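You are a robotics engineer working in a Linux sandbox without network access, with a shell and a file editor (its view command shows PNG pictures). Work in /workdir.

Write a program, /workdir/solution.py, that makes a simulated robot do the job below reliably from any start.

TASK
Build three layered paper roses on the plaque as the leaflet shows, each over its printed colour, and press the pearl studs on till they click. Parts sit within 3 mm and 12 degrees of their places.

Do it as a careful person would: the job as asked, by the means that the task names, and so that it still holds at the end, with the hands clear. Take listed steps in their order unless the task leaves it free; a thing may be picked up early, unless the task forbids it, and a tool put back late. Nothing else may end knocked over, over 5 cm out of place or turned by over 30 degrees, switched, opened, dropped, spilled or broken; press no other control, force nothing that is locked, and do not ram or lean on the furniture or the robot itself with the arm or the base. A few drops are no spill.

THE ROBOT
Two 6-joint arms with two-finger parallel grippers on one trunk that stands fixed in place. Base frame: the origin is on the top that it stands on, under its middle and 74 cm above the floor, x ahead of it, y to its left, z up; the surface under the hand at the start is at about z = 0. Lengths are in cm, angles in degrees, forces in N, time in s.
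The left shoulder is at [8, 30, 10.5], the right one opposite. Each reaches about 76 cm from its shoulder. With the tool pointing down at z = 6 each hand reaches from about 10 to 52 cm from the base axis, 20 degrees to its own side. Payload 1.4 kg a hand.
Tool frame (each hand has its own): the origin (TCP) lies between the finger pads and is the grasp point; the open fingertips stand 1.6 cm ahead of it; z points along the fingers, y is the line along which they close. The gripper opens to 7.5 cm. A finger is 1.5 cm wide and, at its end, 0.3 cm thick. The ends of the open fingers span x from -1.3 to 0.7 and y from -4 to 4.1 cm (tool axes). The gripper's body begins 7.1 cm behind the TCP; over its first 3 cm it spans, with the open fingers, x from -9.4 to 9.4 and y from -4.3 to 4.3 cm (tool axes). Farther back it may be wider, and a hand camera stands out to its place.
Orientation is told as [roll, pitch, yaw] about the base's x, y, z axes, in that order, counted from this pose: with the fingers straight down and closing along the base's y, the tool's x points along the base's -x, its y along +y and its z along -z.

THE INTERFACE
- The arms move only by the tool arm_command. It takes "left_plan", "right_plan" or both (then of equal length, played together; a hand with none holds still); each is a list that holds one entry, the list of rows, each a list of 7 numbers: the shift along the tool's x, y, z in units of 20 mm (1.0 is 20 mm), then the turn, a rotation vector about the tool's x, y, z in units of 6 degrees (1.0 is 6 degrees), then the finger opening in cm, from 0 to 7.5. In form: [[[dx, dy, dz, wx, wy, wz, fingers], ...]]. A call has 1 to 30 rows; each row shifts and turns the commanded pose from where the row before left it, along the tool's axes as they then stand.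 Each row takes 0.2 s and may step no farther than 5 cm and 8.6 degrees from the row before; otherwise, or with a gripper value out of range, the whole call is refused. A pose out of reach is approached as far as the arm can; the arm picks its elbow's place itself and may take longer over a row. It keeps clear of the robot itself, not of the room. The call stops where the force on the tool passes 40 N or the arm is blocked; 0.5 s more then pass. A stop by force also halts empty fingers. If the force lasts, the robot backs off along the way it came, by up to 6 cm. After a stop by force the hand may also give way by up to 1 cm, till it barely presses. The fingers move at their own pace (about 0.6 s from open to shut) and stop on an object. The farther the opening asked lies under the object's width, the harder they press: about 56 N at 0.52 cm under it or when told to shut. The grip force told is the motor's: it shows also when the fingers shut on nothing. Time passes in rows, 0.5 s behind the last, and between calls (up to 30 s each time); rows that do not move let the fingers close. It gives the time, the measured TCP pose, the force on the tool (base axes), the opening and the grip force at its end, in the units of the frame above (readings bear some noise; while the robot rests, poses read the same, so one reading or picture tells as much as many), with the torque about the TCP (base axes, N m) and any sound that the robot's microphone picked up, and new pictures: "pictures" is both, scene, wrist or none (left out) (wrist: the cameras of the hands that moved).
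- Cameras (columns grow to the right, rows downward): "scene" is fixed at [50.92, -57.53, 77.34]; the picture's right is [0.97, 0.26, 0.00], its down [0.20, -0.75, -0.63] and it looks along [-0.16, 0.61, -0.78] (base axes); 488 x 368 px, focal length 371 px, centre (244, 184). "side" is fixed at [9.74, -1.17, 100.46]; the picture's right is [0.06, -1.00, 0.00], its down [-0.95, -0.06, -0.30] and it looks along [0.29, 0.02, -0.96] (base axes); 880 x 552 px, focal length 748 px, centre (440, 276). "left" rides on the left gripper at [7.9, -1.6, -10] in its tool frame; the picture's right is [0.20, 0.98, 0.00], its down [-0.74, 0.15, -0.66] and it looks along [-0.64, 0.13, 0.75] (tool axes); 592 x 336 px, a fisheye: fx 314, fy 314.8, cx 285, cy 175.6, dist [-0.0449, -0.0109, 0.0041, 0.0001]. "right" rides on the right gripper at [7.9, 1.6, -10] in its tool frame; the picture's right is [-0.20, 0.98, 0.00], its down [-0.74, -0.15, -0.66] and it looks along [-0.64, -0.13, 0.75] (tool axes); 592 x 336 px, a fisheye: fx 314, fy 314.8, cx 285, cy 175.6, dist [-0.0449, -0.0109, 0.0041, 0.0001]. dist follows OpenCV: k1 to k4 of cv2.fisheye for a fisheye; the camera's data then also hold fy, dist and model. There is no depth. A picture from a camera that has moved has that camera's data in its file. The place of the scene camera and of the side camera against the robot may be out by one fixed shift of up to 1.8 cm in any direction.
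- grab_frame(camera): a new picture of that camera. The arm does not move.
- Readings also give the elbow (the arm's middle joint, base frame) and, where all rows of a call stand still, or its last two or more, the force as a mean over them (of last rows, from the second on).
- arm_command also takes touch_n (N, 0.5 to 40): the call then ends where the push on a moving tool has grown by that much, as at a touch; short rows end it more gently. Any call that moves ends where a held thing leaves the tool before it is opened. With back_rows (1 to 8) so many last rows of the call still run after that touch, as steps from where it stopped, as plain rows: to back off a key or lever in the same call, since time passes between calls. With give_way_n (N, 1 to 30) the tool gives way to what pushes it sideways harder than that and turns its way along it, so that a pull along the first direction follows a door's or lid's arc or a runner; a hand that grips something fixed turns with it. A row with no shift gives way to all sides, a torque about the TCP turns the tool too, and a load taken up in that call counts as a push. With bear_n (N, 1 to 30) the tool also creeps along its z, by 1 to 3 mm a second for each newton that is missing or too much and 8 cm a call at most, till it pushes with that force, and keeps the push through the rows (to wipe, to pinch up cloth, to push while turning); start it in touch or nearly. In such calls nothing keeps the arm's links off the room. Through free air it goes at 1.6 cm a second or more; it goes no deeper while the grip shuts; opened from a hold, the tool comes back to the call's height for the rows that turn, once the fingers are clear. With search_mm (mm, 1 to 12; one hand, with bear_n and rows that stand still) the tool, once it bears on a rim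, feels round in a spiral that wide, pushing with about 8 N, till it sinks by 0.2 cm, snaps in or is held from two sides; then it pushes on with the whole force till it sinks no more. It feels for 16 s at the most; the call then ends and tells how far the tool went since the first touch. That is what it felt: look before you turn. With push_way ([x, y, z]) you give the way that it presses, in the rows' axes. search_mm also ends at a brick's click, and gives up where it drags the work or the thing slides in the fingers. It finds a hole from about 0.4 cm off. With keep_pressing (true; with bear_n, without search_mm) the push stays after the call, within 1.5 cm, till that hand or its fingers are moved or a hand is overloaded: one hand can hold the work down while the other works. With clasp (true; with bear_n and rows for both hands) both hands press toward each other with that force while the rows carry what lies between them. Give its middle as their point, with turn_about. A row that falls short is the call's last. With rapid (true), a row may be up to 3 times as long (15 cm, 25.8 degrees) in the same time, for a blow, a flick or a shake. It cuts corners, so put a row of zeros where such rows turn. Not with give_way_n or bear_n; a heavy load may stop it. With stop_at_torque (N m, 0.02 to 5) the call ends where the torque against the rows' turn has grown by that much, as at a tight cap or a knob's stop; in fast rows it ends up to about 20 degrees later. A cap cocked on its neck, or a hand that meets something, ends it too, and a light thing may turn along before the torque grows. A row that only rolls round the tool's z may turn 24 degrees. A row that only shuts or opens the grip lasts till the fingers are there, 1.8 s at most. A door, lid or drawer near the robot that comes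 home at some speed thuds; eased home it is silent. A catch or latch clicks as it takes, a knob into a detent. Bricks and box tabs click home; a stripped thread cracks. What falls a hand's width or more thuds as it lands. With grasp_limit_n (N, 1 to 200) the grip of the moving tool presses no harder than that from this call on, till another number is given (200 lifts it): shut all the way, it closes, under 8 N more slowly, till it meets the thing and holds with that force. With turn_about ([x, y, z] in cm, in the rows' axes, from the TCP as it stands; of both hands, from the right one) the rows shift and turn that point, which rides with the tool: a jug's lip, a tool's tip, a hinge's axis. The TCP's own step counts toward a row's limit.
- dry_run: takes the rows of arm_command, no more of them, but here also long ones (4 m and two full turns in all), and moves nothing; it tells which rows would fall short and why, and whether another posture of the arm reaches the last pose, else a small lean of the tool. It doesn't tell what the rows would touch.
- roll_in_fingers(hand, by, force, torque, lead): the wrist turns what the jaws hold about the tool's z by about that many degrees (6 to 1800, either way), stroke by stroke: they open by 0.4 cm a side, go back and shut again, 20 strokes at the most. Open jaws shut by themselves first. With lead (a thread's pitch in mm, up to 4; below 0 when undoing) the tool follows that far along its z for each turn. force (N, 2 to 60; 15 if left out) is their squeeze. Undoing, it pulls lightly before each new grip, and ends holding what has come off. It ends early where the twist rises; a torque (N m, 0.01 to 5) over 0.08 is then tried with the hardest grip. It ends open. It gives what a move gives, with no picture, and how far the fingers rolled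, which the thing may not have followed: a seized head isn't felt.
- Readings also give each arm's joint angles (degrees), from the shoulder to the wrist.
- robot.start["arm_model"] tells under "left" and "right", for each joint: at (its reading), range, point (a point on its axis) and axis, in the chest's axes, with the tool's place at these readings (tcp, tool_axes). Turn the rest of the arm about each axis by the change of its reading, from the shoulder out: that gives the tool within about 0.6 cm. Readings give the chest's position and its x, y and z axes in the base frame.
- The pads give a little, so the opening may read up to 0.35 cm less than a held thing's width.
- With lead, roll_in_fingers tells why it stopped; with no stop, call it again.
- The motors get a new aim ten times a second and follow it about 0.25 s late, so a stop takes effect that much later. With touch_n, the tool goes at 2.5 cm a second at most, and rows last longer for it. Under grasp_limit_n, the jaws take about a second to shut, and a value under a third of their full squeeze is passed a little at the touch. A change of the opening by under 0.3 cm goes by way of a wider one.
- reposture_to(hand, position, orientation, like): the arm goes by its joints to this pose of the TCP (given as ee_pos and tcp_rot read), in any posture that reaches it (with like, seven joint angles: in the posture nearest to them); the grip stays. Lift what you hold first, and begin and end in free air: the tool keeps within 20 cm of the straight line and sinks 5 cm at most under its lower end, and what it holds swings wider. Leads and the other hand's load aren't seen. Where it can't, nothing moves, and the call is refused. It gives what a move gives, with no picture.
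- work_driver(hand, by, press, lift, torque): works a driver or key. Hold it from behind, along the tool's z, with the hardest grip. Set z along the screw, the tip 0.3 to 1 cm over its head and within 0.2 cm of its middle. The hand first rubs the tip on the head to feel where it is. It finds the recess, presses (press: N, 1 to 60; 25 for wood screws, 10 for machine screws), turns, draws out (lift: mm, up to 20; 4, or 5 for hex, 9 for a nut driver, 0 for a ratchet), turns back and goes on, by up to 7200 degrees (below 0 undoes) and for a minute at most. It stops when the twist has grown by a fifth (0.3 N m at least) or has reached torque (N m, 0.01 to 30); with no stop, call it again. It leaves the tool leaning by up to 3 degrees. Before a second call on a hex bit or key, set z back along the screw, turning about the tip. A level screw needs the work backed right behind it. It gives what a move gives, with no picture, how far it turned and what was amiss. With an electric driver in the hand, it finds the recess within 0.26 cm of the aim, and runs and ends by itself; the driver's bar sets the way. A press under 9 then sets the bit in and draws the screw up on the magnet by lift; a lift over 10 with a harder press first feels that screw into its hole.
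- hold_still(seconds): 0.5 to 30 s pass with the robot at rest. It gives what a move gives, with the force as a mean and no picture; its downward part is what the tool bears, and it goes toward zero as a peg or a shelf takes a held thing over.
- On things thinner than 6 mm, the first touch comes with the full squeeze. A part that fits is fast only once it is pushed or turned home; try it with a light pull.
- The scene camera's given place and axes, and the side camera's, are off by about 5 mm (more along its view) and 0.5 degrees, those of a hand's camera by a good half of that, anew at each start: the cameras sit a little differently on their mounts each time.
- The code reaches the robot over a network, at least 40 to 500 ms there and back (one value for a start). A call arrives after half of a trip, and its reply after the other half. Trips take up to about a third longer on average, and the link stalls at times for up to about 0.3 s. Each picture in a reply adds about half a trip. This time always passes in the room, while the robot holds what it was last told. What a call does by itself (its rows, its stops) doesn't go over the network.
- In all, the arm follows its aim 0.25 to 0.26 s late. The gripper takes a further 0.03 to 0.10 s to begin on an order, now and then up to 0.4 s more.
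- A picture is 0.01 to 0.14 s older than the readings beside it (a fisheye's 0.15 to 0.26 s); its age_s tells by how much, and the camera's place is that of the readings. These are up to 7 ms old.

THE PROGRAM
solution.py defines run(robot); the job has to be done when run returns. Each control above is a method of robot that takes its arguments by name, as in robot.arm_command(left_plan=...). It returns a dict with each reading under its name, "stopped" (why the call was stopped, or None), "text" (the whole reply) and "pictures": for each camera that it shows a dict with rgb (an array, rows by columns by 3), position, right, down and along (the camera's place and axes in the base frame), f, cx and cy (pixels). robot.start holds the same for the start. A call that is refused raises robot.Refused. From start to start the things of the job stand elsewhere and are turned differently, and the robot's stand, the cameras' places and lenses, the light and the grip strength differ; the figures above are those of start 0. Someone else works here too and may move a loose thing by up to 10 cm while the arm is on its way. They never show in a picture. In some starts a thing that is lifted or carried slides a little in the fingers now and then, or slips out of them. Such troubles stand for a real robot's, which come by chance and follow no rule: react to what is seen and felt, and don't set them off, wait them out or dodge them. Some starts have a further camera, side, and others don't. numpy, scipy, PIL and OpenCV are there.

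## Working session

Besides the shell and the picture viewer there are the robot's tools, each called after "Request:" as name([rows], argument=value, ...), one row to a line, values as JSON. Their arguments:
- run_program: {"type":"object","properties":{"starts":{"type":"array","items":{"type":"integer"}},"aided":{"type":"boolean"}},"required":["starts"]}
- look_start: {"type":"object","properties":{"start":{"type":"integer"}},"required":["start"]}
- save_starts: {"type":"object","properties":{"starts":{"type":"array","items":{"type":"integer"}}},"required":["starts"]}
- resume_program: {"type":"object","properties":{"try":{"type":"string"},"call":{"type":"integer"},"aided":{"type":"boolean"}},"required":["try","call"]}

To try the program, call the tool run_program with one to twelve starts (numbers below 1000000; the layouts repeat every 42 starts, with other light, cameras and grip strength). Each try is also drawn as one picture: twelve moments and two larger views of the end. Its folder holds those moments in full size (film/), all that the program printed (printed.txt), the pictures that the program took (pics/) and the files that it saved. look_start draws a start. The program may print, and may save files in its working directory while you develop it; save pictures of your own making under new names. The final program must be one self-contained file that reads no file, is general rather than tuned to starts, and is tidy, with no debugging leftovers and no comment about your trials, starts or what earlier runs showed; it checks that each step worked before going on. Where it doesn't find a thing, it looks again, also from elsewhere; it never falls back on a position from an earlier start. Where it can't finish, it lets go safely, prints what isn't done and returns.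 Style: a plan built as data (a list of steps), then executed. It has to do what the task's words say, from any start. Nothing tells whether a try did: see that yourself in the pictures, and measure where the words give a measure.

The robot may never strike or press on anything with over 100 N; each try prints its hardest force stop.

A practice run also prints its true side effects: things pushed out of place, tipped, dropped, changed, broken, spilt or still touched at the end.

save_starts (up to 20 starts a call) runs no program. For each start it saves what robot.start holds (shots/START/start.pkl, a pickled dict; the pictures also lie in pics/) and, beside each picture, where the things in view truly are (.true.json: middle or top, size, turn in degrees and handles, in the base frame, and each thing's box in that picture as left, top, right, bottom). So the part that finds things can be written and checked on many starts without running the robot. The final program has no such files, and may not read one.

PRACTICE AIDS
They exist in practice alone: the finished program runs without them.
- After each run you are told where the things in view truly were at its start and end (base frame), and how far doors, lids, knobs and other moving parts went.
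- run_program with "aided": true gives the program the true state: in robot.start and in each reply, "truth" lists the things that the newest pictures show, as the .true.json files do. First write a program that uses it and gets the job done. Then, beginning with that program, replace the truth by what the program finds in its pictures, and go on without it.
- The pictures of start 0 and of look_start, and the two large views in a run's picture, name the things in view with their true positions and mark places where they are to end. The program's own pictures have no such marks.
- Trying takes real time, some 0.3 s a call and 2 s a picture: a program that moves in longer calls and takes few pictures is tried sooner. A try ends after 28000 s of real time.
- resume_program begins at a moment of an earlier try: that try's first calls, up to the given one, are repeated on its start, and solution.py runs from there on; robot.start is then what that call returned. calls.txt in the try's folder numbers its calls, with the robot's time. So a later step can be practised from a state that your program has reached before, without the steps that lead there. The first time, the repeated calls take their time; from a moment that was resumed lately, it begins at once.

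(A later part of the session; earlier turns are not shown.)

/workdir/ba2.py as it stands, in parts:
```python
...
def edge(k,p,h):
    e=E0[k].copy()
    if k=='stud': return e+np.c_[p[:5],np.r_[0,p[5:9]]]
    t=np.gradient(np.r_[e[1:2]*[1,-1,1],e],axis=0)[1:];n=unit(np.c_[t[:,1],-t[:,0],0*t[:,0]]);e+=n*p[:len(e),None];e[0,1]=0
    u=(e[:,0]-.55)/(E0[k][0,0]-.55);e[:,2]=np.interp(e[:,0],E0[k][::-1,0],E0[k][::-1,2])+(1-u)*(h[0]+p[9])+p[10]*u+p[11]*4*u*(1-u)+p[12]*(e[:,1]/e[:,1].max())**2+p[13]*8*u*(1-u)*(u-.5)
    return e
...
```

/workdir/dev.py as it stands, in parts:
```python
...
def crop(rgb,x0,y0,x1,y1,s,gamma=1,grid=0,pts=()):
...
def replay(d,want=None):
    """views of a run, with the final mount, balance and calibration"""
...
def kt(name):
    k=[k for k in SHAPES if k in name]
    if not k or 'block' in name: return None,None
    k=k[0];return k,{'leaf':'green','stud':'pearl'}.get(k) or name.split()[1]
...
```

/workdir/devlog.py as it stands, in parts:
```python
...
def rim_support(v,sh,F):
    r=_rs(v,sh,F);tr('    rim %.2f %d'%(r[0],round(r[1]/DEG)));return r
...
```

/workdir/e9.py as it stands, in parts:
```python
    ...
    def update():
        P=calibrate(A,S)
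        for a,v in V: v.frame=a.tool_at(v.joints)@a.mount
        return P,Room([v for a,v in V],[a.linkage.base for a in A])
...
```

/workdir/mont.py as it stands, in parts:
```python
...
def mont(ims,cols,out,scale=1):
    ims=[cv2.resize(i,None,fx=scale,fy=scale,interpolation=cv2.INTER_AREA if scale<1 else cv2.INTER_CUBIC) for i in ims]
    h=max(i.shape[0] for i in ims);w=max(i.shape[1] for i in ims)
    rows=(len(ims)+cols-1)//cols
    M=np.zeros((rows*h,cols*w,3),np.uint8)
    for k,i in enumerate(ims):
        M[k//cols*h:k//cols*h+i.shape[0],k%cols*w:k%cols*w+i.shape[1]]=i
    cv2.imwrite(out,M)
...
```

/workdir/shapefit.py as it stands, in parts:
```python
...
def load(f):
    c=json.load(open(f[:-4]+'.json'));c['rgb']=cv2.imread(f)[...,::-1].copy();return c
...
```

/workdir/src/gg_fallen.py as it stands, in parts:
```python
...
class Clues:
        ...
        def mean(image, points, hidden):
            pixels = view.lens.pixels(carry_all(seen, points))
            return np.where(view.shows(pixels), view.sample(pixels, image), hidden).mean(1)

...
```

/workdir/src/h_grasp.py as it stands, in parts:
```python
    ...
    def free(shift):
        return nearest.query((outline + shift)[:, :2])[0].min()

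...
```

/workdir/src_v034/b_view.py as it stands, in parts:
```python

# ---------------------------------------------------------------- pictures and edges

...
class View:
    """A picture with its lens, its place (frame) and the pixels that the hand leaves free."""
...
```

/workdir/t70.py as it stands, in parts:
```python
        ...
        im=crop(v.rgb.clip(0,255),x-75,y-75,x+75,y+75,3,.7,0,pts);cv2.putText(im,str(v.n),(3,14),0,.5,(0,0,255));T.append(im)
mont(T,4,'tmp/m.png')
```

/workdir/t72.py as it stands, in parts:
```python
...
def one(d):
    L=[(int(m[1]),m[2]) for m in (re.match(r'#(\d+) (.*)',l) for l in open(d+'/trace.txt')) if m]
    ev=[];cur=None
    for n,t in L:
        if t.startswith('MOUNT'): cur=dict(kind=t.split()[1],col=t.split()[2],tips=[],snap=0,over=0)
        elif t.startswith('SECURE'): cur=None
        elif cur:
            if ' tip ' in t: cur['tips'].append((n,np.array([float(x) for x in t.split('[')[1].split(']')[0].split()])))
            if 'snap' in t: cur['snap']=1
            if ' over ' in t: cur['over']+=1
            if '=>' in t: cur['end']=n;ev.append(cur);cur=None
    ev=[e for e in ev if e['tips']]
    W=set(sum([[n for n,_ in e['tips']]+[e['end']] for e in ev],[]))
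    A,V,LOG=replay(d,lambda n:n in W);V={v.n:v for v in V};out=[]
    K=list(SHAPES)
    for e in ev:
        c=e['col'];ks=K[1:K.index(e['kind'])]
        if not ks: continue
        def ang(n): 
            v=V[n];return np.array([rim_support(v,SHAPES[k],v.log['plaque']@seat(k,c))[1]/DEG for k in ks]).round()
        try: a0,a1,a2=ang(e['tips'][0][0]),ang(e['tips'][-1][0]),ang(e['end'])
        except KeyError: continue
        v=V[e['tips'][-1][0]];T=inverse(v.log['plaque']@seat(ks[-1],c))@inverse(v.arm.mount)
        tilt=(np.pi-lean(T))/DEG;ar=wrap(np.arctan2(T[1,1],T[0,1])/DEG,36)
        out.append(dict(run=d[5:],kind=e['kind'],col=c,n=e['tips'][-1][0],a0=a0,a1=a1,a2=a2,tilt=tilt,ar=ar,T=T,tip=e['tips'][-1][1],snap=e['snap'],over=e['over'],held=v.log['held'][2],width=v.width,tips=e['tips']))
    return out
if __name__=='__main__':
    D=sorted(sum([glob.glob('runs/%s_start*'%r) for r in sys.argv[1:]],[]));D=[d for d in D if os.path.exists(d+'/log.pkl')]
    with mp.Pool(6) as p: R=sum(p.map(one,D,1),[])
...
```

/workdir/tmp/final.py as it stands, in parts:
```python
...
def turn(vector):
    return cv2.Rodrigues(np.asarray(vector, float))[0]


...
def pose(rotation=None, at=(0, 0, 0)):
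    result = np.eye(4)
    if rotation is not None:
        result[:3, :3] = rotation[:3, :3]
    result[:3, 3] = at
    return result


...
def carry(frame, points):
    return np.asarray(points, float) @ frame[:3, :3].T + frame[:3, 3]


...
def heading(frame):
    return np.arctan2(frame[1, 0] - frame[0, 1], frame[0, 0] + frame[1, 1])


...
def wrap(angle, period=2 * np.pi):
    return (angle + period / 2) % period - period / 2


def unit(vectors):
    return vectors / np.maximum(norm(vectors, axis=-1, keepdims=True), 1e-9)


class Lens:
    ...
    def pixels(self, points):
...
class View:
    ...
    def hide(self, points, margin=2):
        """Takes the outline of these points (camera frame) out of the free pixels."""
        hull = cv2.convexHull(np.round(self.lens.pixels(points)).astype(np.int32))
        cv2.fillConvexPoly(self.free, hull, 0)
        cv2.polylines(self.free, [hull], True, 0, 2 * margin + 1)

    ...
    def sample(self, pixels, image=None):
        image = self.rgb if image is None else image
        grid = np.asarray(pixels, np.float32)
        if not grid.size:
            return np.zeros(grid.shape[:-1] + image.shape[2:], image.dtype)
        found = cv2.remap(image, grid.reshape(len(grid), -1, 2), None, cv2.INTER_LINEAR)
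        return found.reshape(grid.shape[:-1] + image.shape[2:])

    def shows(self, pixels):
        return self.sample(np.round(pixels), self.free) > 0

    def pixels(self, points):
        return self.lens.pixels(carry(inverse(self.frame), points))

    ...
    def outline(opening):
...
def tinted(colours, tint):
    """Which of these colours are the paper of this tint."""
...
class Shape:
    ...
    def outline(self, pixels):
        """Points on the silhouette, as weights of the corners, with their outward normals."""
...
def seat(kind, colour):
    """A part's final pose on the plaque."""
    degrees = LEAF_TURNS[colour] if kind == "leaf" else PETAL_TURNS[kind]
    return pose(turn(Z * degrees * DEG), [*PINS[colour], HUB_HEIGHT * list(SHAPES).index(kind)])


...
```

Request:
resume_program(try="035_start70", call=1018, aided=true)

```text
start 70: the program ran to its end; ended at 1407 s after 9 calls; force stops 0; side effects: none; picture: runs/036_start70/film.png
truly, at the start (base frame, cm): rose plaque middle [35.9, -13.1, 2.0], turned -94.0 degrees; paper leaf pair middle [27.3, 10.3, 0.8], turned -23.0 degrees; large pink petal layer middle [9.6, -8.6, 0.8], turned 23.0 degrees; medium pink petal layer middle [36.8, -55.3, 0.8], turned 110.0 degrees; small pink petal layer middle [10.7, -41.0, 0.6], turned -166.0 degrees; paper leaf pair middle [37.2, 12.4, 0.8], turned -138.0 degrees; large yellow petal layer middle [40.8, 22.4, 0.9], turned -165.0 degrees; medium yellow petal layer middle [20.5, -19.5, 0.8], turned 116.0 degrees; small yellow petal layer middle [24.4, -29.0, 0.7], turned -38.0 degrees; paper leaf pair middle [21.4, -10.1, 0.4], turned -68.0 degrees; large purple petal layer middle [45.9, 8.5, 1.2], turned -100.0 degrees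; medium purple petal layer middle [35.1, -46.0, 1.2], turned 80.0 degrees; small purple petal layer middle [61.4, -41.0, 0.6], turned -9.0 degrees; pearl stud middle [50.7, -8.8, 0.7], turned 92.0 degrees; pearl stud middle [36.5, -28.8, 0.7], turned -29.0 degrees; brass wedge middle [40.8, 32.8, 1.5], turned -94.0 degrees
truly, at the end (base frame, cm): rose plaque middle [35.9, -13.1, 2.0], turned -94.0 degrees; paper leaf pair middle [34.9, -20.8, 2.0], turned -149.0 degrees; large pink petal layer middle [36.0, -5.3, 2.9], turned -58.0 degrees; medium pink petal layer middle [36.0, -5.2, 3.3], turned -166.0 degrees; small pink petal layer middle [36.1, -5.2, 3.6], turned -58.0 degrees; paper leaf pair middle [36.0, -5.2, 2.0], turned 140.0 degrees; large yellow petal layer middle [37.7, -13.2, 2.9], turned 158.0 degrees; medium yellow petal layer middle [37.7, -13.2, 3.3], turned 49.0 degrees; small yellow petal layer middle [37.7, -13.2, 3.6], turned -130.0 degrees; paper leaf pair middle [37.6, -13.2, 2.0], turned -83.0 degrees; large purple petal layer middle [35.0, -20.8, 2.9], turned -134.0 degrees; medium purple petal layer middle [34.9, -20.8, 3.3], turned -176.0 degrees; small purple petal layer middle [34.9, -20.8, 3.6], turned -4.0 degrees; pearl stud middle [34.9, -20.8, 4.4], turned 44.0 degrees; pearl stud middle [37.7, -13.2, 4.2], turned -12.0 degrees; pearl stud middle [36.1, -5.3, 4.2], turned -61.0 degrees
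start [('rose plaque', [35.9, -13.1, 2.0], -94.0, 0), ('large purple p', [34.9, -20.8, 2.9], -129.0, 0), ('medium purple ', [34.9, -20.8, 3.3], -165.0, 0), ('small purple p', [34.9, -20.8, 3.6], 15.0, 0), ('pearl stud', [34.9, -20.8, 4.4], 55.0, 3), ('pearl stud', [37.7, -13.2, 4.2], -12.0, 0), ('pearl stud', [36.1, -5.3, 4.2], -61.0, 0)]
1.25 [('rose plaque', [35.9, -13.1, 2.0], -94.0, 0), ('large purple p', [34.9, -20.8, 2.9], -129.0, 0), ('medium purple ', [34.9, -20.8, 3.3], -165.0, 0), ('small purple p', [34.9, -20.8, 3.6], 15.0, 0), ('pearl stud', [34.9, -20.8, 4.4], 55.0, 3), ('pearl stud', [37.7, -13.2, 4.2], -12.0, 0), ('pearl stud', [36.1, -5.3, 4.2], -61.0, 0)]
1.75 [('rose plaque', [35.9, -13.1, 2.0], -94.0, 0), ('large purple p', [35.0, -20.8, 2.9], -134.0, 0), ('medium purple ', [34.9, -20.8, 3.3], -176.0, 0), ('small purple p', [34.9, -20.8, 3.6], -4.0, 0), ('pearl stud', [34.9, -20.8, 4.4], 44.0, 0), ('pearl stud', [37.7, -13.2, 4.2], -12.0, 0), ('pearl stud', [36.1, -5.3, 4.2], -61.0, 0)]
1.75 [('rose plaque', [35.9, -13.1, 2.0], -94.0, 0), ('large purple p', [35.0, -20.8, 2.9], -134.0, 0), ('medium purple ', [34.9, -20.8, 3.3], -176.0, 0), ('small purple p', [34.9, -20.8, 3.6], -4.0, 0), ('pearl stud', [34.9, -20.8, 4.4], 44.0, 0), ('pearl stud', [37.7, -13.2, 4.2], -12.0, 0), ('pearl stud', [36.1, -5.3, 4.2], -61.0, 0)]
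1.75 [('rose plaque', [35.9, -13.1, 2.0], -94.0, 0), ('large purple p', [35.0, -20.8, 2.9], -134.0, 0), ('medium purple ', [34.9, -20.8, 3.3], -176.0, 0), ('small purple p', [34.9, -20.8, 3.6], -4.0, 0), ('pearl stud', [34.9, -20.8, 4.4], 44.0, 0), ('pearl stud', [37.7, -13.2, 4.2], -12.0, 0), ('pearl stud', [36.1, -5.3, 4.2], -61.0, 0)]
```

```bash
cd /workdir; python - <<'E'
import pickle
LOG,s=pickle.load(open('runs/035_start70/log.pkl','rb'))
open('tmp/relax70.txt','w').write('RELAX=%r\n'%LOG[1018]['kw'])
E
cat > x_rel.py <<'E'
def run(robot):
    last={}
    def see(t):
        T=robot.grab_frame(camera='right')['truth']
        T=[x for x in T if ('purple' in x['name'] or 'stud' in x['name']) and x['centre'][1]<-18]
        print(t,[(x['name'][:3],(x['yaw']-last.get(x['name'],x['yaw'])+180)%360-180) for x in T],T[-1]['centre'],T[-1]['tilt'])
        last.update({x['name']:x['yaw'] for x in T})
    def f(o,n=4,**k):
        r=robot.arm_command(right_plan=[[[0]*6+[o]]*n if not isinstance(o,list) else [[0]*6+[x] for x in o]],**k);return (r['right_grip_width'],r['right_gripper_force'],round(r['clock'],1))
    see('start');robot.arm_command(**RELAX)
    for i in range(2):
        see(('soft',f(0,grasp_limit_n=4)));see(('open',f(1.7)))
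        see(('grip',f(0,8,grasp_limit_n=25)));see(('open',f(1.7)))
        see(('grip',f(0,8,grasp_limit_n=25)))
    see(('open',f(1.7)))
    for o in (2.05,2.4,2.75,3.1,3.5): see(('open',f(o)))
E
cat tmp/relax70.txt x_rel.py > solution.py
```

```text
(no output)
```

Request:
resume_program(try="035_start70", call=1018, aided=true)

```text
start 70: the program ran to its end; ended at 1436 s after 34 calls; force stops 0; side effects: none; picture: runs/037_start70/film.png
truly, at the start (base frame, cm): rose plaque middle [35.9, -13.1, 2.0], turned -94.0 degrees; paper leaf pair middle [27.3, 10.3, 0.8], turned -23.0 degrees; large pink petal layer middle [9.6, -8.6, 0.8], turned 23.0 degrees; medium pink petal layer middle [36.8, -55.3, 0.8], turned 110.0 degrees; small pink petal layer middle [10.7, -41.0, 0.6], turned -166.0 degrees; paper leaf pair middle [37.2, 12.4, 0.8], turned -138.0 degrees; large yellow petal layer middle [40.8, 22.4, 0.9], turned -165.0 degrees; medium yellow petal layer middle [20.5, -19.5, 0.8], turned 116.0 degrees; small yellow petal layer middle [24.4, -29.0, 0.7], turned -38.0 degrees; paper leaf pair middle [21.4, -10.1, 0.4], turned -68.0 degrees; large purple petal layer middle [45.9, 8.5, 1.2], turned -100.0 degrees; medium purple petal layer middle [35.1, -46.0, 1.2], turned 80.0 degrees; small purple petal layer middle [61.4, -41.0, 0.6], turned -9.0 degrees; pearl stud middle [50.7, -8.8, 0.7], turned 92.0 degrees; pearl stud middle [36.5, -28.8, 0.7], turned -29.0 degrees; brass wedge middle [40.8, 32.8, 1.5], turned -94.0 degrees
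truly, at the end (base frame, cm): rose plaque middle [35.9, -13.1, 2.0], turned -94.0 degrees; paper leaf pair middle [34.9, -20.8, 2.0], turned -149.0 degrees; large pink petal layer middle [36.0, -5.3, 2.9], turned -58.0 degrees; medium pink petal layer middle [36.0, -5.2, 3.3], turned -166.0 degrees; small pink petal layer middle [36.1, -5.2, 3.6], turned -58.0 degrees; paper leaf pair middle [36.0, -5.2, 2.0], turned 140.0 degrees; large yellow petal layer middle [37.7, -13.2, 2.9], turned 158.0 degrees; medium yellow petal layer middle [37.7, -13.2, 3.3], turned 49.0 degrees; small yellow petal layer middle [37.7, -13.2, 3.6], turned -130.0 degrees; paper leaf pair middle [37.6, -13.2, 2.0], turned -83.0 degrees; large purple petal layer middle [34.9, -20.9, 2.9], turned -129.0 degrees; medium purple petal layer middle [34.9, -20.8, 3.3], turned -166.0 degrees; small purple petal layer middle [34.9, -20.8, 3.6], turned 14.0 degrees; pearl stud middle [34.9, -20.8, 4.4], turned 55.0 degrees; pearl stud middle [37.7, -13.2, 4.2], turned -12.0 degrees; pearl stud middle [36.1, -5.3, 4.2], turned -61.0 degrees
start [('lar', 0.0), ('med', 0.0), ('sma', 0.0), ('pea', 0.0)] [34.9, -20.8, 4.4] 3
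('soft', (1.3, 7.4, 1402.2)) [('lar', 0.0), ('med', 0.0), ('sma', 0.0), ('pea', 1.0)] [34.9, -20.8, 4.4] 3
('open', (1.65, 0.0, 1405.1)) [('lar', 0.0), ('med', 0.0), ('sma', -1.0), ('pea', -1.0)] [34.9, -20.8, 4.4] 0
('grip', (1.25, 21.2, 1408.2)) [('lar', 0.0), ('med', 0.0), ('sma', 0.0), ('pea', 0.0)] [34.9, -20.8, 4.4] 0
('open', (1.65, 0.1, 1410.2)) [('lar', 0.0), ('med', 0.0), ('sma', 1.0), ('pea', 0.0)] [34.9, -20.8, 4.4] 0
('grip', (1.25, 25.8, 1413.0)) [('lar', 0.0), ('med', 0.0), ('sma', 0.0), ('pea', 0.0)] [34.9, -20.8, 4.4] 0
('soft', (1.27, 8.0, 1414.8)) [('lar', 0.0), ('med', 0.0), ('sma', 0.0), ('pea', 0.0)] [34.9, -20.8, 4.4] 0
('open', (1.7, 0.0, 1416.8)) [('lar', 0.0), ('med', 0.0), ('sma', 0.0), ('pea', 0.0)] [34.9, -20.8, 4.4] 0
('grip', (1.25, 26.4, 1419.7)) [('lar', 0.0), ('med', 0.0), ('sma', 0.0), ('pea', 0.0)] [34.9, -20.8, 4.4] 0
('open', (1.75, 0.2, 1421.5)) [('lar', 0.0), ('med', 0.0), ('sma', 0.0), ('pea', 0.0)] [34.9, -20.8, 4.4] 0
('grip', (1.25, 18.3, 1424.4)) [('lar', 0.0), ('med', 0.0), ('sma', 0.0), ('pea', 0.0)] [34.9, -20.8, 4.4] 0
('open', (1.65, 0.1, 1426.5)) [('lar', 0.0), ('med', 0.0), ('sma', 0.0), ('pea', 0.0)] [34.9, -20.8, 4.4] 0
('open', (2.05, 0.0, 1428.3)) [('lar', 0.0), ('med', 0.0), ('sma', 0.0), ('pea', 0.0)] [34.9, -20.8, 4.4] 0
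('open', (2.35, 0.0, 1430.1)) [('lar', 0.0), ('med', 0.0), ('sma', 0.0), ('pea', 0.0)] [34.9, -20.8, 4.4] 0
('open', (2.75, 0.0, 1431.9)) [('lar', 0.0), ('med', 0.0), ('sma', 0.0), ('pea', 0.0)] [34.9, -20.8, 4.4] 0
('open', (3.05, 0.1, 1433.7)) [('lar', 0.0), ('med', -1.0), ('sma', -1.0), ('pea', 0.0)] [34.9, -20.8, 4.4] 0
('open', (3.45, 0.0, 1435.6)) [('lar', 0.0), ('med', 0.0), ('sma', 0.0), ('pea', 0.0)] [34.9, -20.8, 4.4] 0
```

```bash
cd /workdir; cat > x_rel.py <<'E'
import numpy as np
def run(robot):
    last={};rng=np.random.default_rng(1)
    def see(t):
        T=robot.grab_frame(camera='right')['truth']
        T=[x for x in T if ('purple' in x['name'] or 'stud' in x['name']) and x['centre'][1]<-18]
        print(t,[int((x['yaw']-last.get(x['name'],x['yaw'])+180)%360-180) for x in T],T[-1]['centre'],T[-1]['tilt'])
        last.update({x['name']:x['yaw'] for x in T})
    def f(o,n=4,d=[0]*6,**k):
        r=robot.arm_command(right_plan=[[[float(x) for x in d]+[o]]+[[0]*6+[o]]*(n-1)],**k);return (r['right_grip_width'],r['right_ee_pos'][2],r.get('heard',''))
    see('start');robot.arm_command(**RELAX);f(0)
    see(('HARD',f(1.7)))
    for i in range(10):
        f(0,8,grasp_limit_n=25)
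        d=np.r_[rng.normal(0,.25,2),.38,rng.normal(0,.4,3)]
        f(0,3,d);see(('  load',f(0,3,-.8*d)))
        if i%2: f(0,grasp_limit_n=4)
        see(('soft' if i%2 else 'HARD',f(1.7)));f(1.7,3,-.2*d)
E
cat tmp/relax70.txt x_rel.py > solution.py
```

```text
(no output)
```

Request:
resume_program(try="035_start70", call=1018, aided=true)

```text
start 70: the program ran to its end; ended at 1503 s after 80 calls; force stops 0; side effects: none; picture: runs/038_start70/film.png
truly, at the start (base frame, cm): rose plaque middle [35.9, -13.1, 2.0], turned -94.0 degrees; paper leaf pair middle [27.3, 10.3, 0.8], turned -23.0 degrees; large pink petal layer middle [9.6, -8.6, 0.8], turned 23.0 degrees; medium pink petal layer middle [36.8, -55.3, 0.8], turned 110.0 degrees; small pink petal layer middle [10.7, -41.0, 0.6], turned -166.0 degrees; paper leaf pair middle [37.2, 12.4, 0.8], turned -138.0 degrees; large yellow petal layer middle [40.8, 22.4, 0.9], turned -165.0 degrees; medium yellow petal layer middle [20.5, -19.5, 0.8], turned 116.0 degrees; small yellow petal layer middle [24.4, -29.0, 0.7], turned -38.0 degrees; paper leaf pair middle [21.4, -10.1, 0.4], turned -68.0 degrees; large purple petal layer middle [45.9, 8.5, 1.2], turned -100.0 degrees; medium purple petal layer middle [35.1, -46.0, 1.2], turned 80.0 degrees; small purple petal layer middle [61.4, -41.0, 0.6], turned -9.0 degrees; pearl stud middle [50.7, -8.8, 0.7], turned 92.0 degrees; pearl stud middle [36.5, -28.8, 0.7], turned -29.0 degrees; brass wedge middle [40.8, 32.8, 1.5], turned -94.0 degrees
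truly, at the end (base frame, cm): rose plaque middle [35.9, -13.1, 2.0], turned -94.0 degrees; paper leaf pair middle [34.9, -20.8, 2.0], turned -149.0 degrees; large pink petal layer middle [36.0, -5.3, 2.9], turned -58.0 degrees; medium pink petal layer middle [36.0, -5.3, 3.3], turned -166.0 degrees; small pink petal layer middle [36.1, -5.3, 3.6], turned -58.0 degrees; paper leaf pair middle [36.0, -5.3, 2.0], turned 140.0 degrees; large yellow petal layer middle [37.7, -13.2, 2.9], turned 158.0 degrees; medium yellow petal layer middle [37.7, -13.2, 3.3], turned 50.0 degrees; small yellow petal layer middle [37.7, -13.2, 3.6], turned -130.0 degrees; paper leaf pair middle [37.6, -13.2, 2.0], turned -83.0 degrees; large purple petal layer middle [34.9, -20.8, 2.9], turned -134.0 degrees; medium purple petal layer middle [34.9, -20.9, 3.3], turned -176.0 degrees; small purple petal layer middle [34.9, -20.9, 3.6], turned -22.0 degrees; pearl stud middle [34.9, -20.9, 4.2], turned 43.0 degrees; pearl stud middle [37.7, -13.2, 4.2], turned -12.0 degrees; pearl stud middle [36.0, -5.3, 4.2], turned -61.0 degrees
start [0, 0, 0, 0] [34.9, -20.8, 4.4] 3
('HARD', (1.75, 5.79, '')) [-5, -12, -18, -11] [34.9, -20.8, 4.4] 0
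('  load', (1.25, 5.63, '')) [0, 0, 0, -2] [34.9, -20.8, 4.2] 0
('HARD', (1.65, 5.68, '')) [0, 0, -23, 0] [34.9, -20.8, 4.2] 0
('  load', (1.25, 5.82, '')) [0, 0, 0, 0] [34.9, -20.8, 4.2] 0
('soft', (1.68, 5.85, '')) [0, 0, 0, 0] [34.9, -20.8, 4.2] 0
('  load', (1.25, 5.81, '')) [0, 0, 0, 1] [34.9, -20.8, 4.2] 1
('HARD', (1.65, 5.81, '')) [0, 0, 0, 0] [34.9, -20.8, 4.2] 0
('  load', (1.25, 5.79, '')) [0, 0, 0, -1] [34.9, -20.8, 4.2] 1
('soft', (1.68, 5.8, '')) [0, 0, 0, 0] [34.9, -20.8, 4.2] 0
('  load', (1.25, 5.77, '')) [0, 0, 0, 3] [34.9, -20.8, 4.2] 1
('HARD', (1.75, 5.76, '')) [0, 0, 0, 0] [34.9, -20.8, 4.2] 0
('  load', (1.25, 5.73, '')) [0, 0, 0, -1] [34.9, -20.8, 4.2] 1
('soft', (1.6, 5.73, '')) [0, 0, 0, 1] [34.9, -20.8, 4.2] 0
('  load', (1.25, 5.7, '')) [0, 0, 0, -1] [34.9, -20.8, 4.2] 1
('HARD', (1.7, 5.68, '')) [0, 0, 0, 0] [34.9, -20.8, 4.2] 0
('  load', (1.25, 5.66, '')) [0, 0, 0, -1] [34.9, -20.8, 4.2] 1
('soft', (1.65, 5.65, '')) [0, 1, 4, 0] [34.9, -20.8, 4.2] 0
('  load', (1.25, 5.68, '')) [0, 0, 0, 0] [34.9, -20.9, 4.2] 0
('HARD', (1.65, 5.67, '')) [0, 0, 0, 0] [34.9, -20.9, 4.2] 0
('  load', (1.25, 5.65, '')) [0, 0, 0, 0] [34.9, -20.8, 4.2] 0
('soft', (1.68, 5.64, '')) [0, 0, 0, 0] [34.9, -20.9, 4.2] 0
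```

```bash
cd /workdir; cat > t74.py <<'E'
# collect stud SECURE views
from dev import *
import re,multiprocessing as mp
def one(d):
    L=[(int(m[1]),m[2]) for m in (re.match(r'#(\d+) (.*)',l) for l in open(d+'/trace.txt')) if m]
    ev=[];cur=None
    for n,t in L:
        if t.startswith('MOUNT'): cur=None
        elif t.startswith('SECURE'): cur=t.split()[1:]
        elif cur and '=>' in t and cur[0] in('stud','small','medium'): ev.append((n,*cur))
    try: A,V,LOG=replay(d,lambda n:n in [e[0] for e in ev])
    except Exception as e: print(d,e);return []
    V={v.n:v for v in V};out=[]
    for n,k,c in ev:
        v=V.get(n)
        if v is None or 'plaque' not in v.log: continue
        tr={}
        P=[x['yaw'] for x in v.truth if 'plaque' in x['name']]
        for x in v.truth:
            kk,t=kt(x['name'])
            if t==c and P: tr[kk]=wrap((x['yaw']-P[0])*DEG-heading(seat(kk,c)),SHAPES[kk].period)/DEG
        out.append(dict(run=d[5:8]+d[14:],n=n,kind=k,col=c,rgb=v.rgb.astype(np.float16),free=v.free,pic={a:b for a,b in v.log['r']['pictures'][v.arm.name].items() if a!='rgb'},P=v.log['plaque'],true=tr))
    return out
if __name__=='__main__':
    D=sorted(sum([glob.glob('runs/%s_start*'%r) for r in sys.argv[1:]],[]));D=[d for d in D if os.path.exists(d+'/log.pkl')]
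    with mp.Pool(2) as p: R=sum(p.map(one,D,1),[])
    pickle.dump(R,open('tmp/sec.pkl','wb'));print(len(R),sum(bool(r['true']) for r in R))
E
time OMP_NUM_THREADS=1 timeout 550 python t74.py 026 029 030 032 034 035; sed -n 24,110p src/b_view.py
cat > t75.py <<'E'
from dev import *
R=pickle.load(open('tmp/sec.pkl','rb'));K=list(SHAPES)
def mk(r):
    v=View(dict(r['pic'],rgb=r['rgb']));v.free=r['free'].copy();return v
if __name__=='__main__':
  for r in R:
    if r['kind']!='stud': continue
    c=r['col'];v=mk(r);ks=K[1:4]
    a=[rim_support(v,SHAPES[k],r['P']@seat(k,c)) for k in ks]
    t=[r['true'].get(k,0) for k in ks]
    if max(abs(x[1]/DEG-y) for x,y in zip(a,t))>4.5 or max(map(abs,t))>5: print(r['run'],r['n'],c,['%.2f %d'%(s,round(x/DEG)) for s,x in a],np.round(t) if r['true'] else '')
E
time python t75.py
```

```text
250 0
        self.lens = Lens(data)
        self.frame, self.plaque = camera_pose(data), None
        self.free = cv2.erode((self.rgb.max(2) > 4).astype(np.uint8), np.ones((7, 7)),
                              borderType=cv2.BORDER_CONSTANT, borderValue=0)

    def hide(self, points, margin=2):
        """Takes the outline of these points (camera frame) out of the free pixels."""
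        hull = cv2.convexHull(np.round(self.lens.pixels(points)).astype(np.int32))
        cv2.fillConvexPoly(self.free, hull, 0)
        cv2.polylines(self.free, [hull], True, 0, 2 * margin + 1)

    def hide_fingers(self, mount, opening):
        for side in (-1, 1):
            for solid in FINGER_SOLIDS:
                self.hide(carry(inverse(mount), (solid + Y * opening / 2) * [1, side, 1]))
        rail = [(x, y, z) for x, z in ((0.7, -6.3), (0.7, -9), (-6, -9)) for y in np.linspace(-6.5, 6.5, 9)]
        self.hide(carry(inverse(mount), rail))

    def hide_arm(self, base, places):
        """Hides an arm's links, given by the places of its joints."""
        line = np.concatenate([np.linspace(*pair, 9) for pair in zip([[*base, 3], *places], places)])
        ball = 4.6 * unit(np.array(list(itertools.product((-1, 0, 1), repeat=3))))
        for middle in carry(inverse(self.frame), line):
            if middle[2] > 2 and norm(middle) > 6:
                self.hide(middle + ball)

    def sample(self, pixels, image=None):
        image = self.rgb if image is None else image
        grid = np.asarray(pixels, np.float32)
        if not grid.size:
            return np.zeros(grid.shape[:-1] + image.shape[2:], image.dtype)
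        found = cv2.remap(image, grid.reshape(len(grid), -1, 2), None, cv2.INTER_LINEAR)
        return found.reshape(grid.shape[:-1] + image.shape[2:])

    def shows(self, pixels):
        return self.sample(np.round(pixels), self.free) > 0

    def pixels(self, points):
        return self.lens.pixels(carry(inverse(self.frame), points))

    def on_level(self, pixels, height):
        rays = self.lens.rays(pixels) @ self.frame[:3, :3].T
        return self.frame[:3, 3] + rays * (height - self.frame[2, 3]) / np.minimum(rays[..., 2:], -1e-3)

    def search(self, pixels, normals, reach, strength):
        """Looks along each normal for the peak of strength(colours); gives its offset and if it is one."""
        steps = np.arange(-reach - 4, reach + 4 + STEP / 2, STEP)
        grid = pixels[:, None] + normals[:, None] * steps[:, None]
        score = strength(self.sample(grid))
        peak = (score >= np.roll(score, 1, 1)) & (score >= np.roll(score, -1, 1)) & (score > 1)
        peak &= (np.roll(score, 1, 1) > 0) & (np.roll(score, -1, 1) > 0) & (abs(steps) <= reach) & self.shows(grid)
        best = np.clip((peak * score / (1 + (steps / reach) ** 2)).argmax(1), 1, len(steps) - 2)
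        rows = np.arange(len(pixels))
        before, at, after = (score[rows, best + k] for k in (-1, 0, 1))
        fine = 0.5 * (before - after) / np.minimum(before - 2 * at + after, -1e-9)
        return steps[best] + STEP * np.clip(fine, -1, 1), peak[rows, best]


def slope(colours, blur=0.75):
    return ndimage.gaussian_filter1d(colours, blur / STEP, axis=1, order=1) / STEP


def beside(colours, pixels):
    """The colours so many pixels farther along the normal."""
    return np.roll(colours, -round(pixels / STEP), axis=1)


def robust_fit(misfit, start, scale, prior, rounds=4):
    """Gauss-Newton with outlier weights on misfit(x), none on prior(x); gives x and its information."""
    x = np.array(start, float)
    for _ in range(rounds):
        soft, firm = misfit(x), prior(x)
        both = np.r_[soft, firm]
        jacobian = np.array([(np.r_[misfit(x + d), prior(x + d)] - both) / 1e-5 for d in np.eye(len(x)) * 1e-5]).T
        weight = np.r_[1 / (scale ** 2 + soft ** 2), np.ones(len(firm))]
        information = jacobian.T @ (jacobian * weight[:, None])
        x -= np.linalg.solve(information, jacobian.T @ (weight * both))
    return x, information


def edge_normals(lens, points, tangents):
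    pixels = lens.pixels(points)
    along = unit(lens.pixels(points + 0.01 * tangents) - pixels)
    return pixels, np.c_[along[:, 1], -along[:, 0]]


def find_mount(given, views):
03441 1096 purple ['0.99 0', '0.80 30', '0.78 2'] 
03441 1116 purple ['0.99 0', '0.78 32', '0.80 4'] 
03464 1276 purple ['0.98 0', '0.77 0', '0.81 8'] 
03465 1720 purple ['0.98 0', '0.77 6', '0.80 -4'] 
03466 1762 purple ['0.97 -2', '0.80 -2', '0.80 -10'] 
03467 762 pink ['0.96 0', '0.73 2', '0.74 12'] 
03468 1798 purple ['0.98 0', '0.75 -34', '0.74 2'] 
03469 874 pink ['0.94 0', '0.84 0', '0.80 12'] 
03469 1024 purple ['0.99 0', '0.77 -6', '0.87 0'] 
035106 833 yellow ['0.97 0', '0.82 -6', '0.86 0'] 
035106 887 purple ['0.96 2', '0.75 -36', '0.82 20'] 
035107 855 purple ['0.98 0', '0.76 16', '0.81 0'] 
035107 871 purple ['0.98 0', '0.74 -6', '0.77 -2'] 
035108 1291 purple ['0.99 0', '0.80 4', '0.88 -12'] 
03570 1027 purple ['0.97 0', '0.79 -12', '0.86 -24'] 
03570 1044 purple ['0.96 0', '0.83 -12', '0.85 -24'] 
03571 976 purple ['1.00 0', '0.74 -32', '0.83 0'] 
03573 959 purple ['0.99 0', '0.80 24', '0.88 2'] 
03576 902 purple ['0.99 0', '0.76 8', '0.86 2'] 
03576 915 purple ['0.99 0', '0.79 10', '0.86 0'] 
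03579 1279 yellow ['0.97 0', '0.76 -14', '0.75 -2'] 
03580 798 pink ['0.93 0', '0.80 2', '0.79 -6'] 
03580 871 yellow ['0.97 10', '0.81 8', '0.79 2'] 
03580 932 purple ['0.98 0', '0.77 0', '0.78 10'] 
03580 950 purple ['0.98 0', '0.81 0', '0.82 8'] 
real	0m8.476s
user	0m7.757s
sys	0m4.512s

real	0m24.964s
user	0m23.148s
sys	0m1.909s
```

```bash
cd /workdir; cat > t76.py <<'E'
from t75 import *
T=[]
for r in R:
    if r['kind']=='stud' and (r['run'],r['n']) in [('03441',1096),('03464',1276),('03466',1762),('03467',762),('03468',1798),('03469',874),('035106',887),('035107',855),('035108',1291),('03571',976),('03579',1279),('03580',932)]:
        c=r['col'];v=mk(r);P=r['P']
        x,y=np.round(v.lens.pixels(carry(P@seat('small',c),Z*0.3))).astype(int);y=np.clip(y,66,336-66)
        pts=[(v.lens.pixels(carry(P@seat(k,c),np.array([SHAPES[k].edge[0]@turn(Z*a*72*DEG) for a in range(5)]))),col) for k,col in zip(K[2:4],((0,255,0),(0,0,255)))]
        im=crop(v.rgb.clip(0,255),x-66,y-66,x+66,y+66,3.2,.7,0,pts);cv2.putText(im,r['run'],(3,14),0,.5,(0,0,255));T.append(im)
mont(T,4,'tmp/m.png')
E
rm tmp/m.png; python t76.py
```

```text
(no output)
```

View /workdir/tmp/m.png

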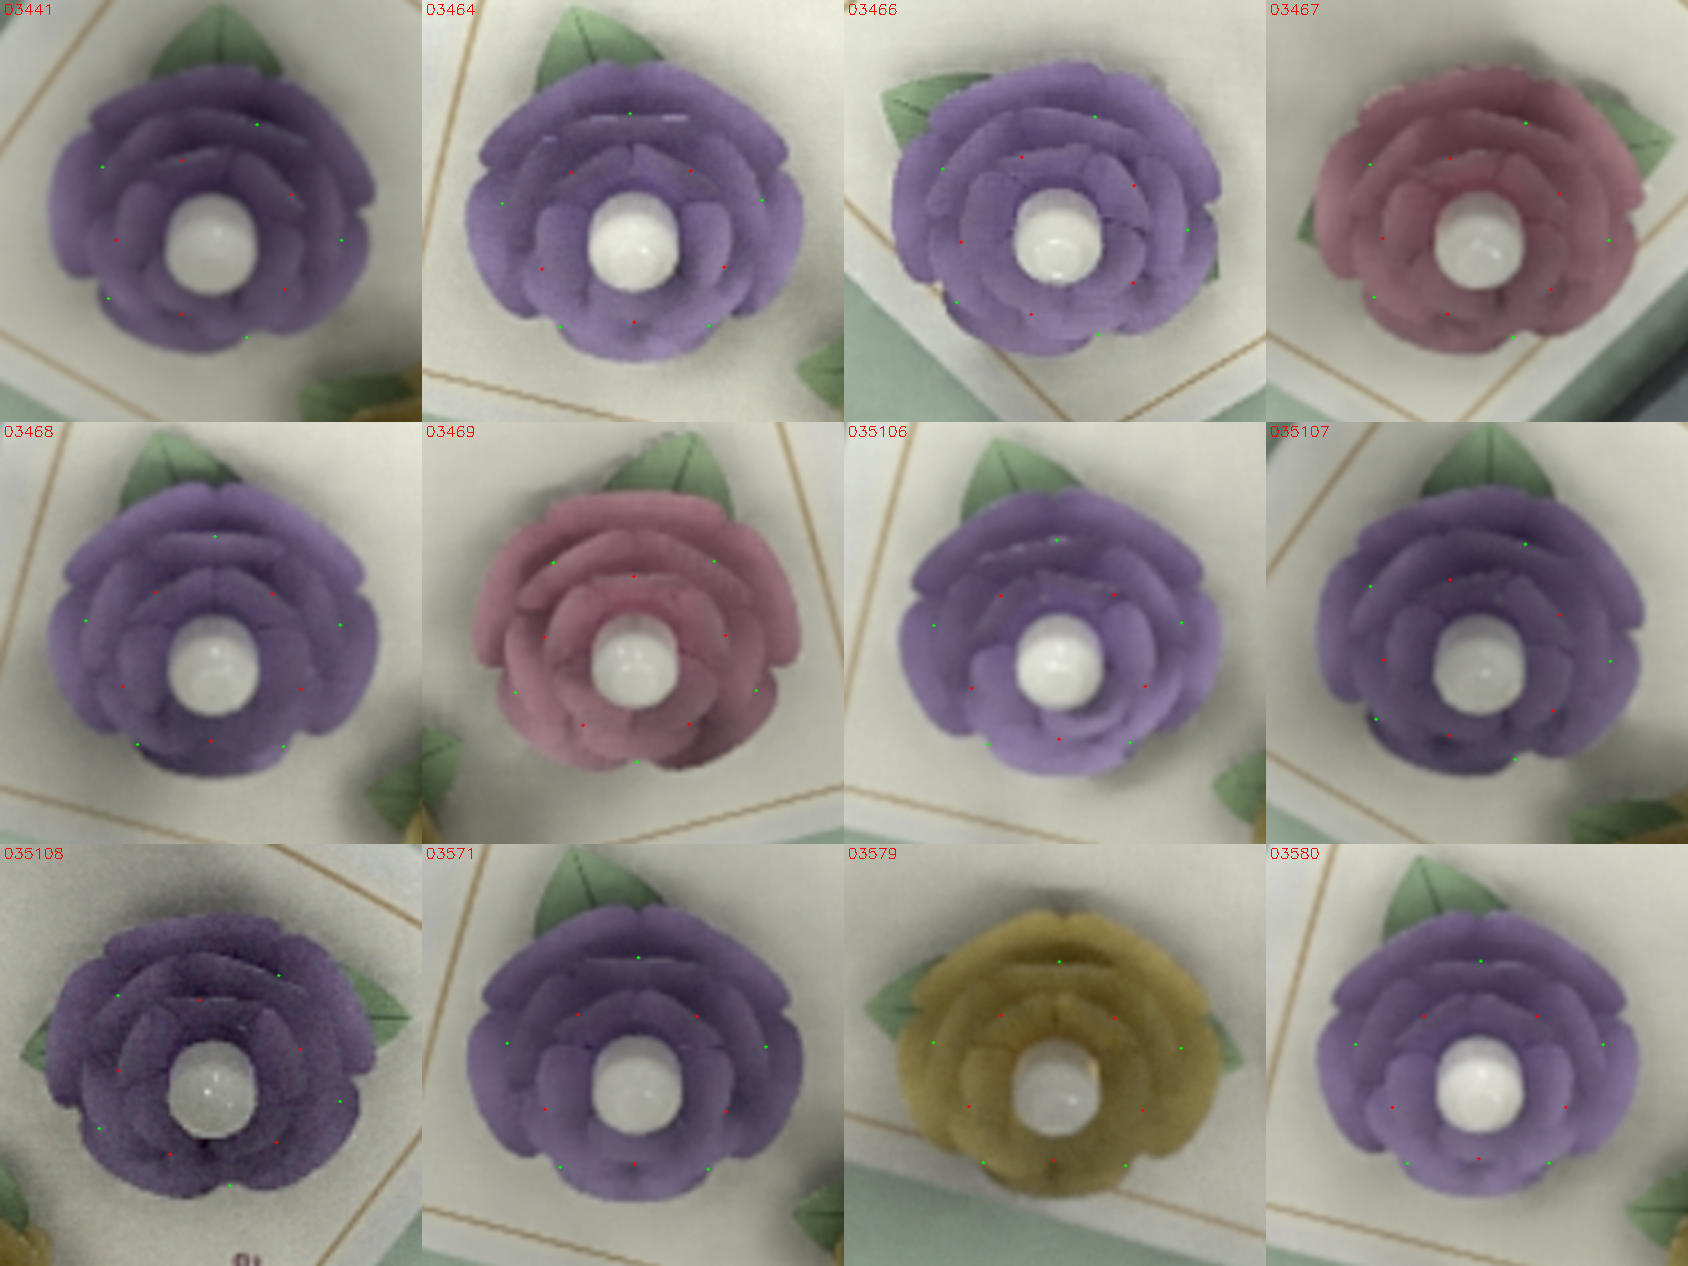

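```bash
cd /workdir; cat > t77.py <<'E'
from t75 import *
TRUE={('03570','purple'):(-12,-25),('035106','purple'):(11,19),('035106','yellow'):(-6,0),('03580','yellow'):(9,0)}
shifts=np.array(list(itertools.product(np.arange(-3,3.1,0.5),repeat=2)));ANG=np.arange(-36,36,2)
def feats(r,k):
    v=mk(r);c=r['col'];P=r['P'];sh=SHAPES[k];frame=P@seat(k,c)
    for u in K[K.index(k)+1:K.index(r['kind'])+1]: v.hide(carry(P@seat(u,c),SHAPES[u].corners),2)
    light=np.log(cv2.GaussianBlur(v.rgb,(0,0),0.8).mean(2)+10);sl=[np.gradient(light,axis=a) for a in(1,0)]
    free0=v.free.copy()
    v.free&=cv2.erode(ndimage.binary_fill_holes(tinted(cv2.GaussianBlur(v.rgb,(0,0),1),c)).astype(np.uint8),np.ones((5,5)))
    out={n:[] for n in('sg','ab','seam','valley','sgfar')}
    for a in ANG:
        F=frame@pose(turn(Z*a*DEG));px=v.lens.pixels(carry(F,sh.corners));w,n=sh.outline(px);p=w@px
        g=p[:,None]+shifts;ok=v.shows(g)
        ac=sum(v.sample(g,im)*n[:,i,None] for i,im in enumerate(sl));al=v.sample(g,sl[0])*n[:,1,None]-v.sample(g,sl[1])*n[:,0,None]
        out['sg'].append((np.tanh(-ac/.05)*ok).sum(0)/len(p))
        out['sgfar'].append((np.tanh(-ac/.05)*ok*(p[:,1]<p[:,1].mean()+10)[:,None]).sum(0)/len(p))
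        out['ab'].append(((ac**2-al**2)/(ac**2+al**2+.02**2)*ok).sum(0)/len(p))
        e=sh.edge[4:7];rad=np.linspace(.85,norm(e[0,:2])*.95,12);z=np.interp(rad,norm(e[::-1,:2],axis=1),e[::-1,2])
        S=np.array([np.c_[rad,0*rad,z]@turn(Z*(36+72*j)*DEG) for j in range(5)]);q=v.lens.pixels(carry(F,S));t=unit(np.gradient(q,axis=1)).reshape(-1,2);q=q.reshape(-1,2);n=t[:,::-1]*[1,-1]
        g=q[:,None]+shifts;ok=v.shows(g);s=0
        for d in(-1,0,1):
            gg=g+d*n[:,None];ac=sum(v.sample(gg,im)*n[:,i,None] for i,im in enumerate(sl));al=sum(v.sample(gg,im)*t[:,i,None] for i,im in enumerate(sl))
            s=s+(ac**2-al**2)/(ac**2+al**2+.02**2)/3
        out['seam'].append((s*ok).mean(0))
        val=(v.sample(g+2.5*n[:,None],light)+v.sample(g-2.5*n[:,None],light))/2-v.sample(g,light)
        out['valley'].append((np.tanh(val/.05)*ok).mean(0))
    return {n:np.array(x,np.float32) for n,x in out.items()}
def job(i):
    r=R[i];return [(r['run'],r['n'],r['col'],r['kind'],k,(TRUE.get((r['run'],r['col']),(0,0))[j] if r['kind']=='stud' else 0),feats(r,k)) for j,k in enumerate(K[2:4]) if K.index(k)<=K.index(r['kind'])]
if __name__=='__main__':
    import multiprocessing as mp
    with mp.Pool(2) as p: pickle.dump(sum(p.map(job,range(len(R))),[]),open('tmp/feat.pkl','wb'))
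E
time OMP_NUM_THREADS=1 python t77.py
cat > t78.py <<'E'
import pickle,numpy as np,itertools
F=pickle.load(open('tmp/feat.pkl','rb'));shifts=np.array(list(itertools.product(np.arange(-3,3.1,0.5),repeat=2)));ANG=np.arange(-36,36,2)
def est(f,w,pen): 
    s=sum(f[n]*x for n,x in w.items())-pen*(shifts**2).sum(1);return ANG[s.max(1).argmax()],s.max(),shifts[s.max(0).argmax()]
if __name__=='__main__':
 for w in [dict(sg=1),dict(sgfar=1),dict(ab=1),dict(sg=1,ab=1),dict(sg=1,seam=.5),dict(sg=1,valley=.5),dict(sg=1,ab=1,seam=.5,valley=.5),dict(sg=1,ab=1,valley=.7),dict(ab=1,seam=.5)]:
  for pen in (0,.01):
    o=[]
    for top,k in(('stud','small'),('stud','medium'),('small','small'),('small','medium'),('medium','medium')):
        e=np.array([(est(f[6],w,pen)[0]-f[5]+36)%72-36 for f in F if f[3:5]==(top,k)]);o.append('%d/%d/%d'%((abs(e)>3).sum(),(abs(e)>7).sum(),len(e)))
    print(w,pen,*o)
E
python t78.py
```

```text
{'sg': 1} 0 5/2/109 9/0/109 2/0/70 5/1/70 1/1/71
{'sg': 1} 0.01 5/3/109 7/0/109 2/0/70 4/1/70 1/1/71
{'sgfar': 1} 0 8/2/109 5/0/109 6/0/70 4/1/70 1/1/71
{'sgfar': 1} 0.01 8/2/109 5/0/109 7/0/70 4/1/70 1/1/71
{'ab': 1} 0 14/7/109 26/14/109 1/0/70 19/8/70 1/1/71
{'ab': 1} 0.01 19/8/109 27/14/109 1/0/70 17/6/70 1/1/71
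{'sg': 1, 'ab': 1} 0 6/2/109 2/0/109 1/0/70 1/1/70 1/1/71
{'sg': 1, 'ab': 1} 0.01 7/2/109 2/0/109 1/0/70 1/1/70 1/1/71
{'sg': 1, 'seam': 0.5} 0 11/2/109 5/0/109 4/0/70 2/1/70 1/1/71
{'sg': 1, 'seam': 0.5} 0.01 9/2/109 4/0/109 4/0/70 2/1/70 1/1/71
{'sg': 1, 'valley': 0.5} 0 5/2/109 4/0/109 1/0/70 1/1/70 1/1/71
{'sg': 1, 'valley': 0.5} 0.01 5/2/109 4/0/109 1/0/70 1/1/70 1/1/71
{'sg': 1, 'ab': 1, 'seam': 0.5, 'valley': 0.5} 0 5/2/109 1/0/109 1/0/70 1/1/70 1/1/71
{'sg': 1, 'ab': 1, 'seam': 0.5, 'valley': 0.5} 0.01 5/2/109 1/0/109 1/0/70 2/1/70 1/1/71
{'sg': 1, 'ab': 1, 'valley': 0.7} 0 5/2/109 2/0/109 1/0/70 2/1/70 1/1/71
{'sg': 1, 'ab': 1, 'valley': 0.7} 0.01 5/2/109 2/0/109 1/0/70 2/1/70 1/1/71
{'ab': 1, 'seam': 0.5} 0 12/3/109 12/5/109 1/0/70 10/3/70 1/1/71
{'ab': 1, 'seam': 0.5} 0.01 14/3/109 10/5/109 1/0/70 9/4/70 1/1/71
real	0m44.832s
user	1m26.338s
sys	0m0.913s
```

```bash
cd /workdir; cat > t79.py <<'E'
from t78 import *
for f in F:
    a=[est(f[6],w,0) for w in (dict(sg=1,ab=1),dict(sg=1,ab=1,seam=.5,valley=.5))]
    if max(abs(x[0]-f[5]) for x in a)>3 or f[5]: print(*f[:6],*['| %d %.2f %s'%x for x in a])
E
python t79.py
```

```text
03465 1720 purple stud small 0 | -4 1.08 [ 0. -1.] | -2 1.27 [ 0.  -0.5]
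03466 1762 purple stud medium 0 | -4 1.00 [-0.5  0. ] | -2 1.06 [0. 0.]
03466 1762 purple stud small 0 | -10 1.22 [ 0. -1.] | -10 1.59 [ 0. -1.]
035106 833 yellow stud medium -6 | -8 0.84 [ 0.  -0.5] | -8 0.90 [ 0.  -0.5]
035106 833 yellow stud small 0 | -4 1.17 [0.5 0. ] | -4 1.52 [0.5 0. ]
035106 887 purple stud medium 11 | 10 0.67 [ 1. -1.] | 12 0.77 [ 1. -1.]
035106 887 purple stud small 19 | 20 1.16 [ 1. -1.] | 20 1.49 [ 0.5 -0.5]
035108 1291 purple stud medium 0 | 4 0.69 [-1.  -0.5] | 4 0.73 [-1.  0.]
035108 1291 purple stud small 0 | -12 1.29 [-0.5 -0.5] | -12 1.57 [-1. -1.]
03570 1027 purple stud medium -12 | -12 0.85 [-0.5 -1. ] | -12 0.94 [-0.5 -1. ]
03570 1027 purple stud small -25 | -24 1.08 [ 0. -1.] | -26 1.35 [ 0. -1.]
03570 1044 purple stud medium -12 | -12 0.99 [-0.5 -0.5] | -12 1.05 [-0.5 -0.5]
03570 1044 purple stud small -25 | -26 1.16 [ 0. -1.] | -26 1.54 [ 0. -1.]
03580 605 yellow medium medium 0 | 10 1.68 [0.5 0. ] | 10 2.01 [ 1.  -0.5]
03580 748 yellow small medium 0 | 10 1.11 [0. 0.] | 8 1.18 [ 0.5 -0.5]
03580 752 purple small small 0 | 4 1.79 [0.  0.5] | 4 2.34 [0.  0.5]
03580 871 yellow stud medium 9 | 10 0.89 [0.5 0.5] | 10 0.89 [1.  0.5]
03580 932 purple stud small 0 | 6 1.10 [-0.5  0.5] | 6 1.46 [-0.5  0.5]
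03580 950 purple stud small 0 | 6 1.22 [0.  0.5] | 6 1.69 [0.  0.5]
```

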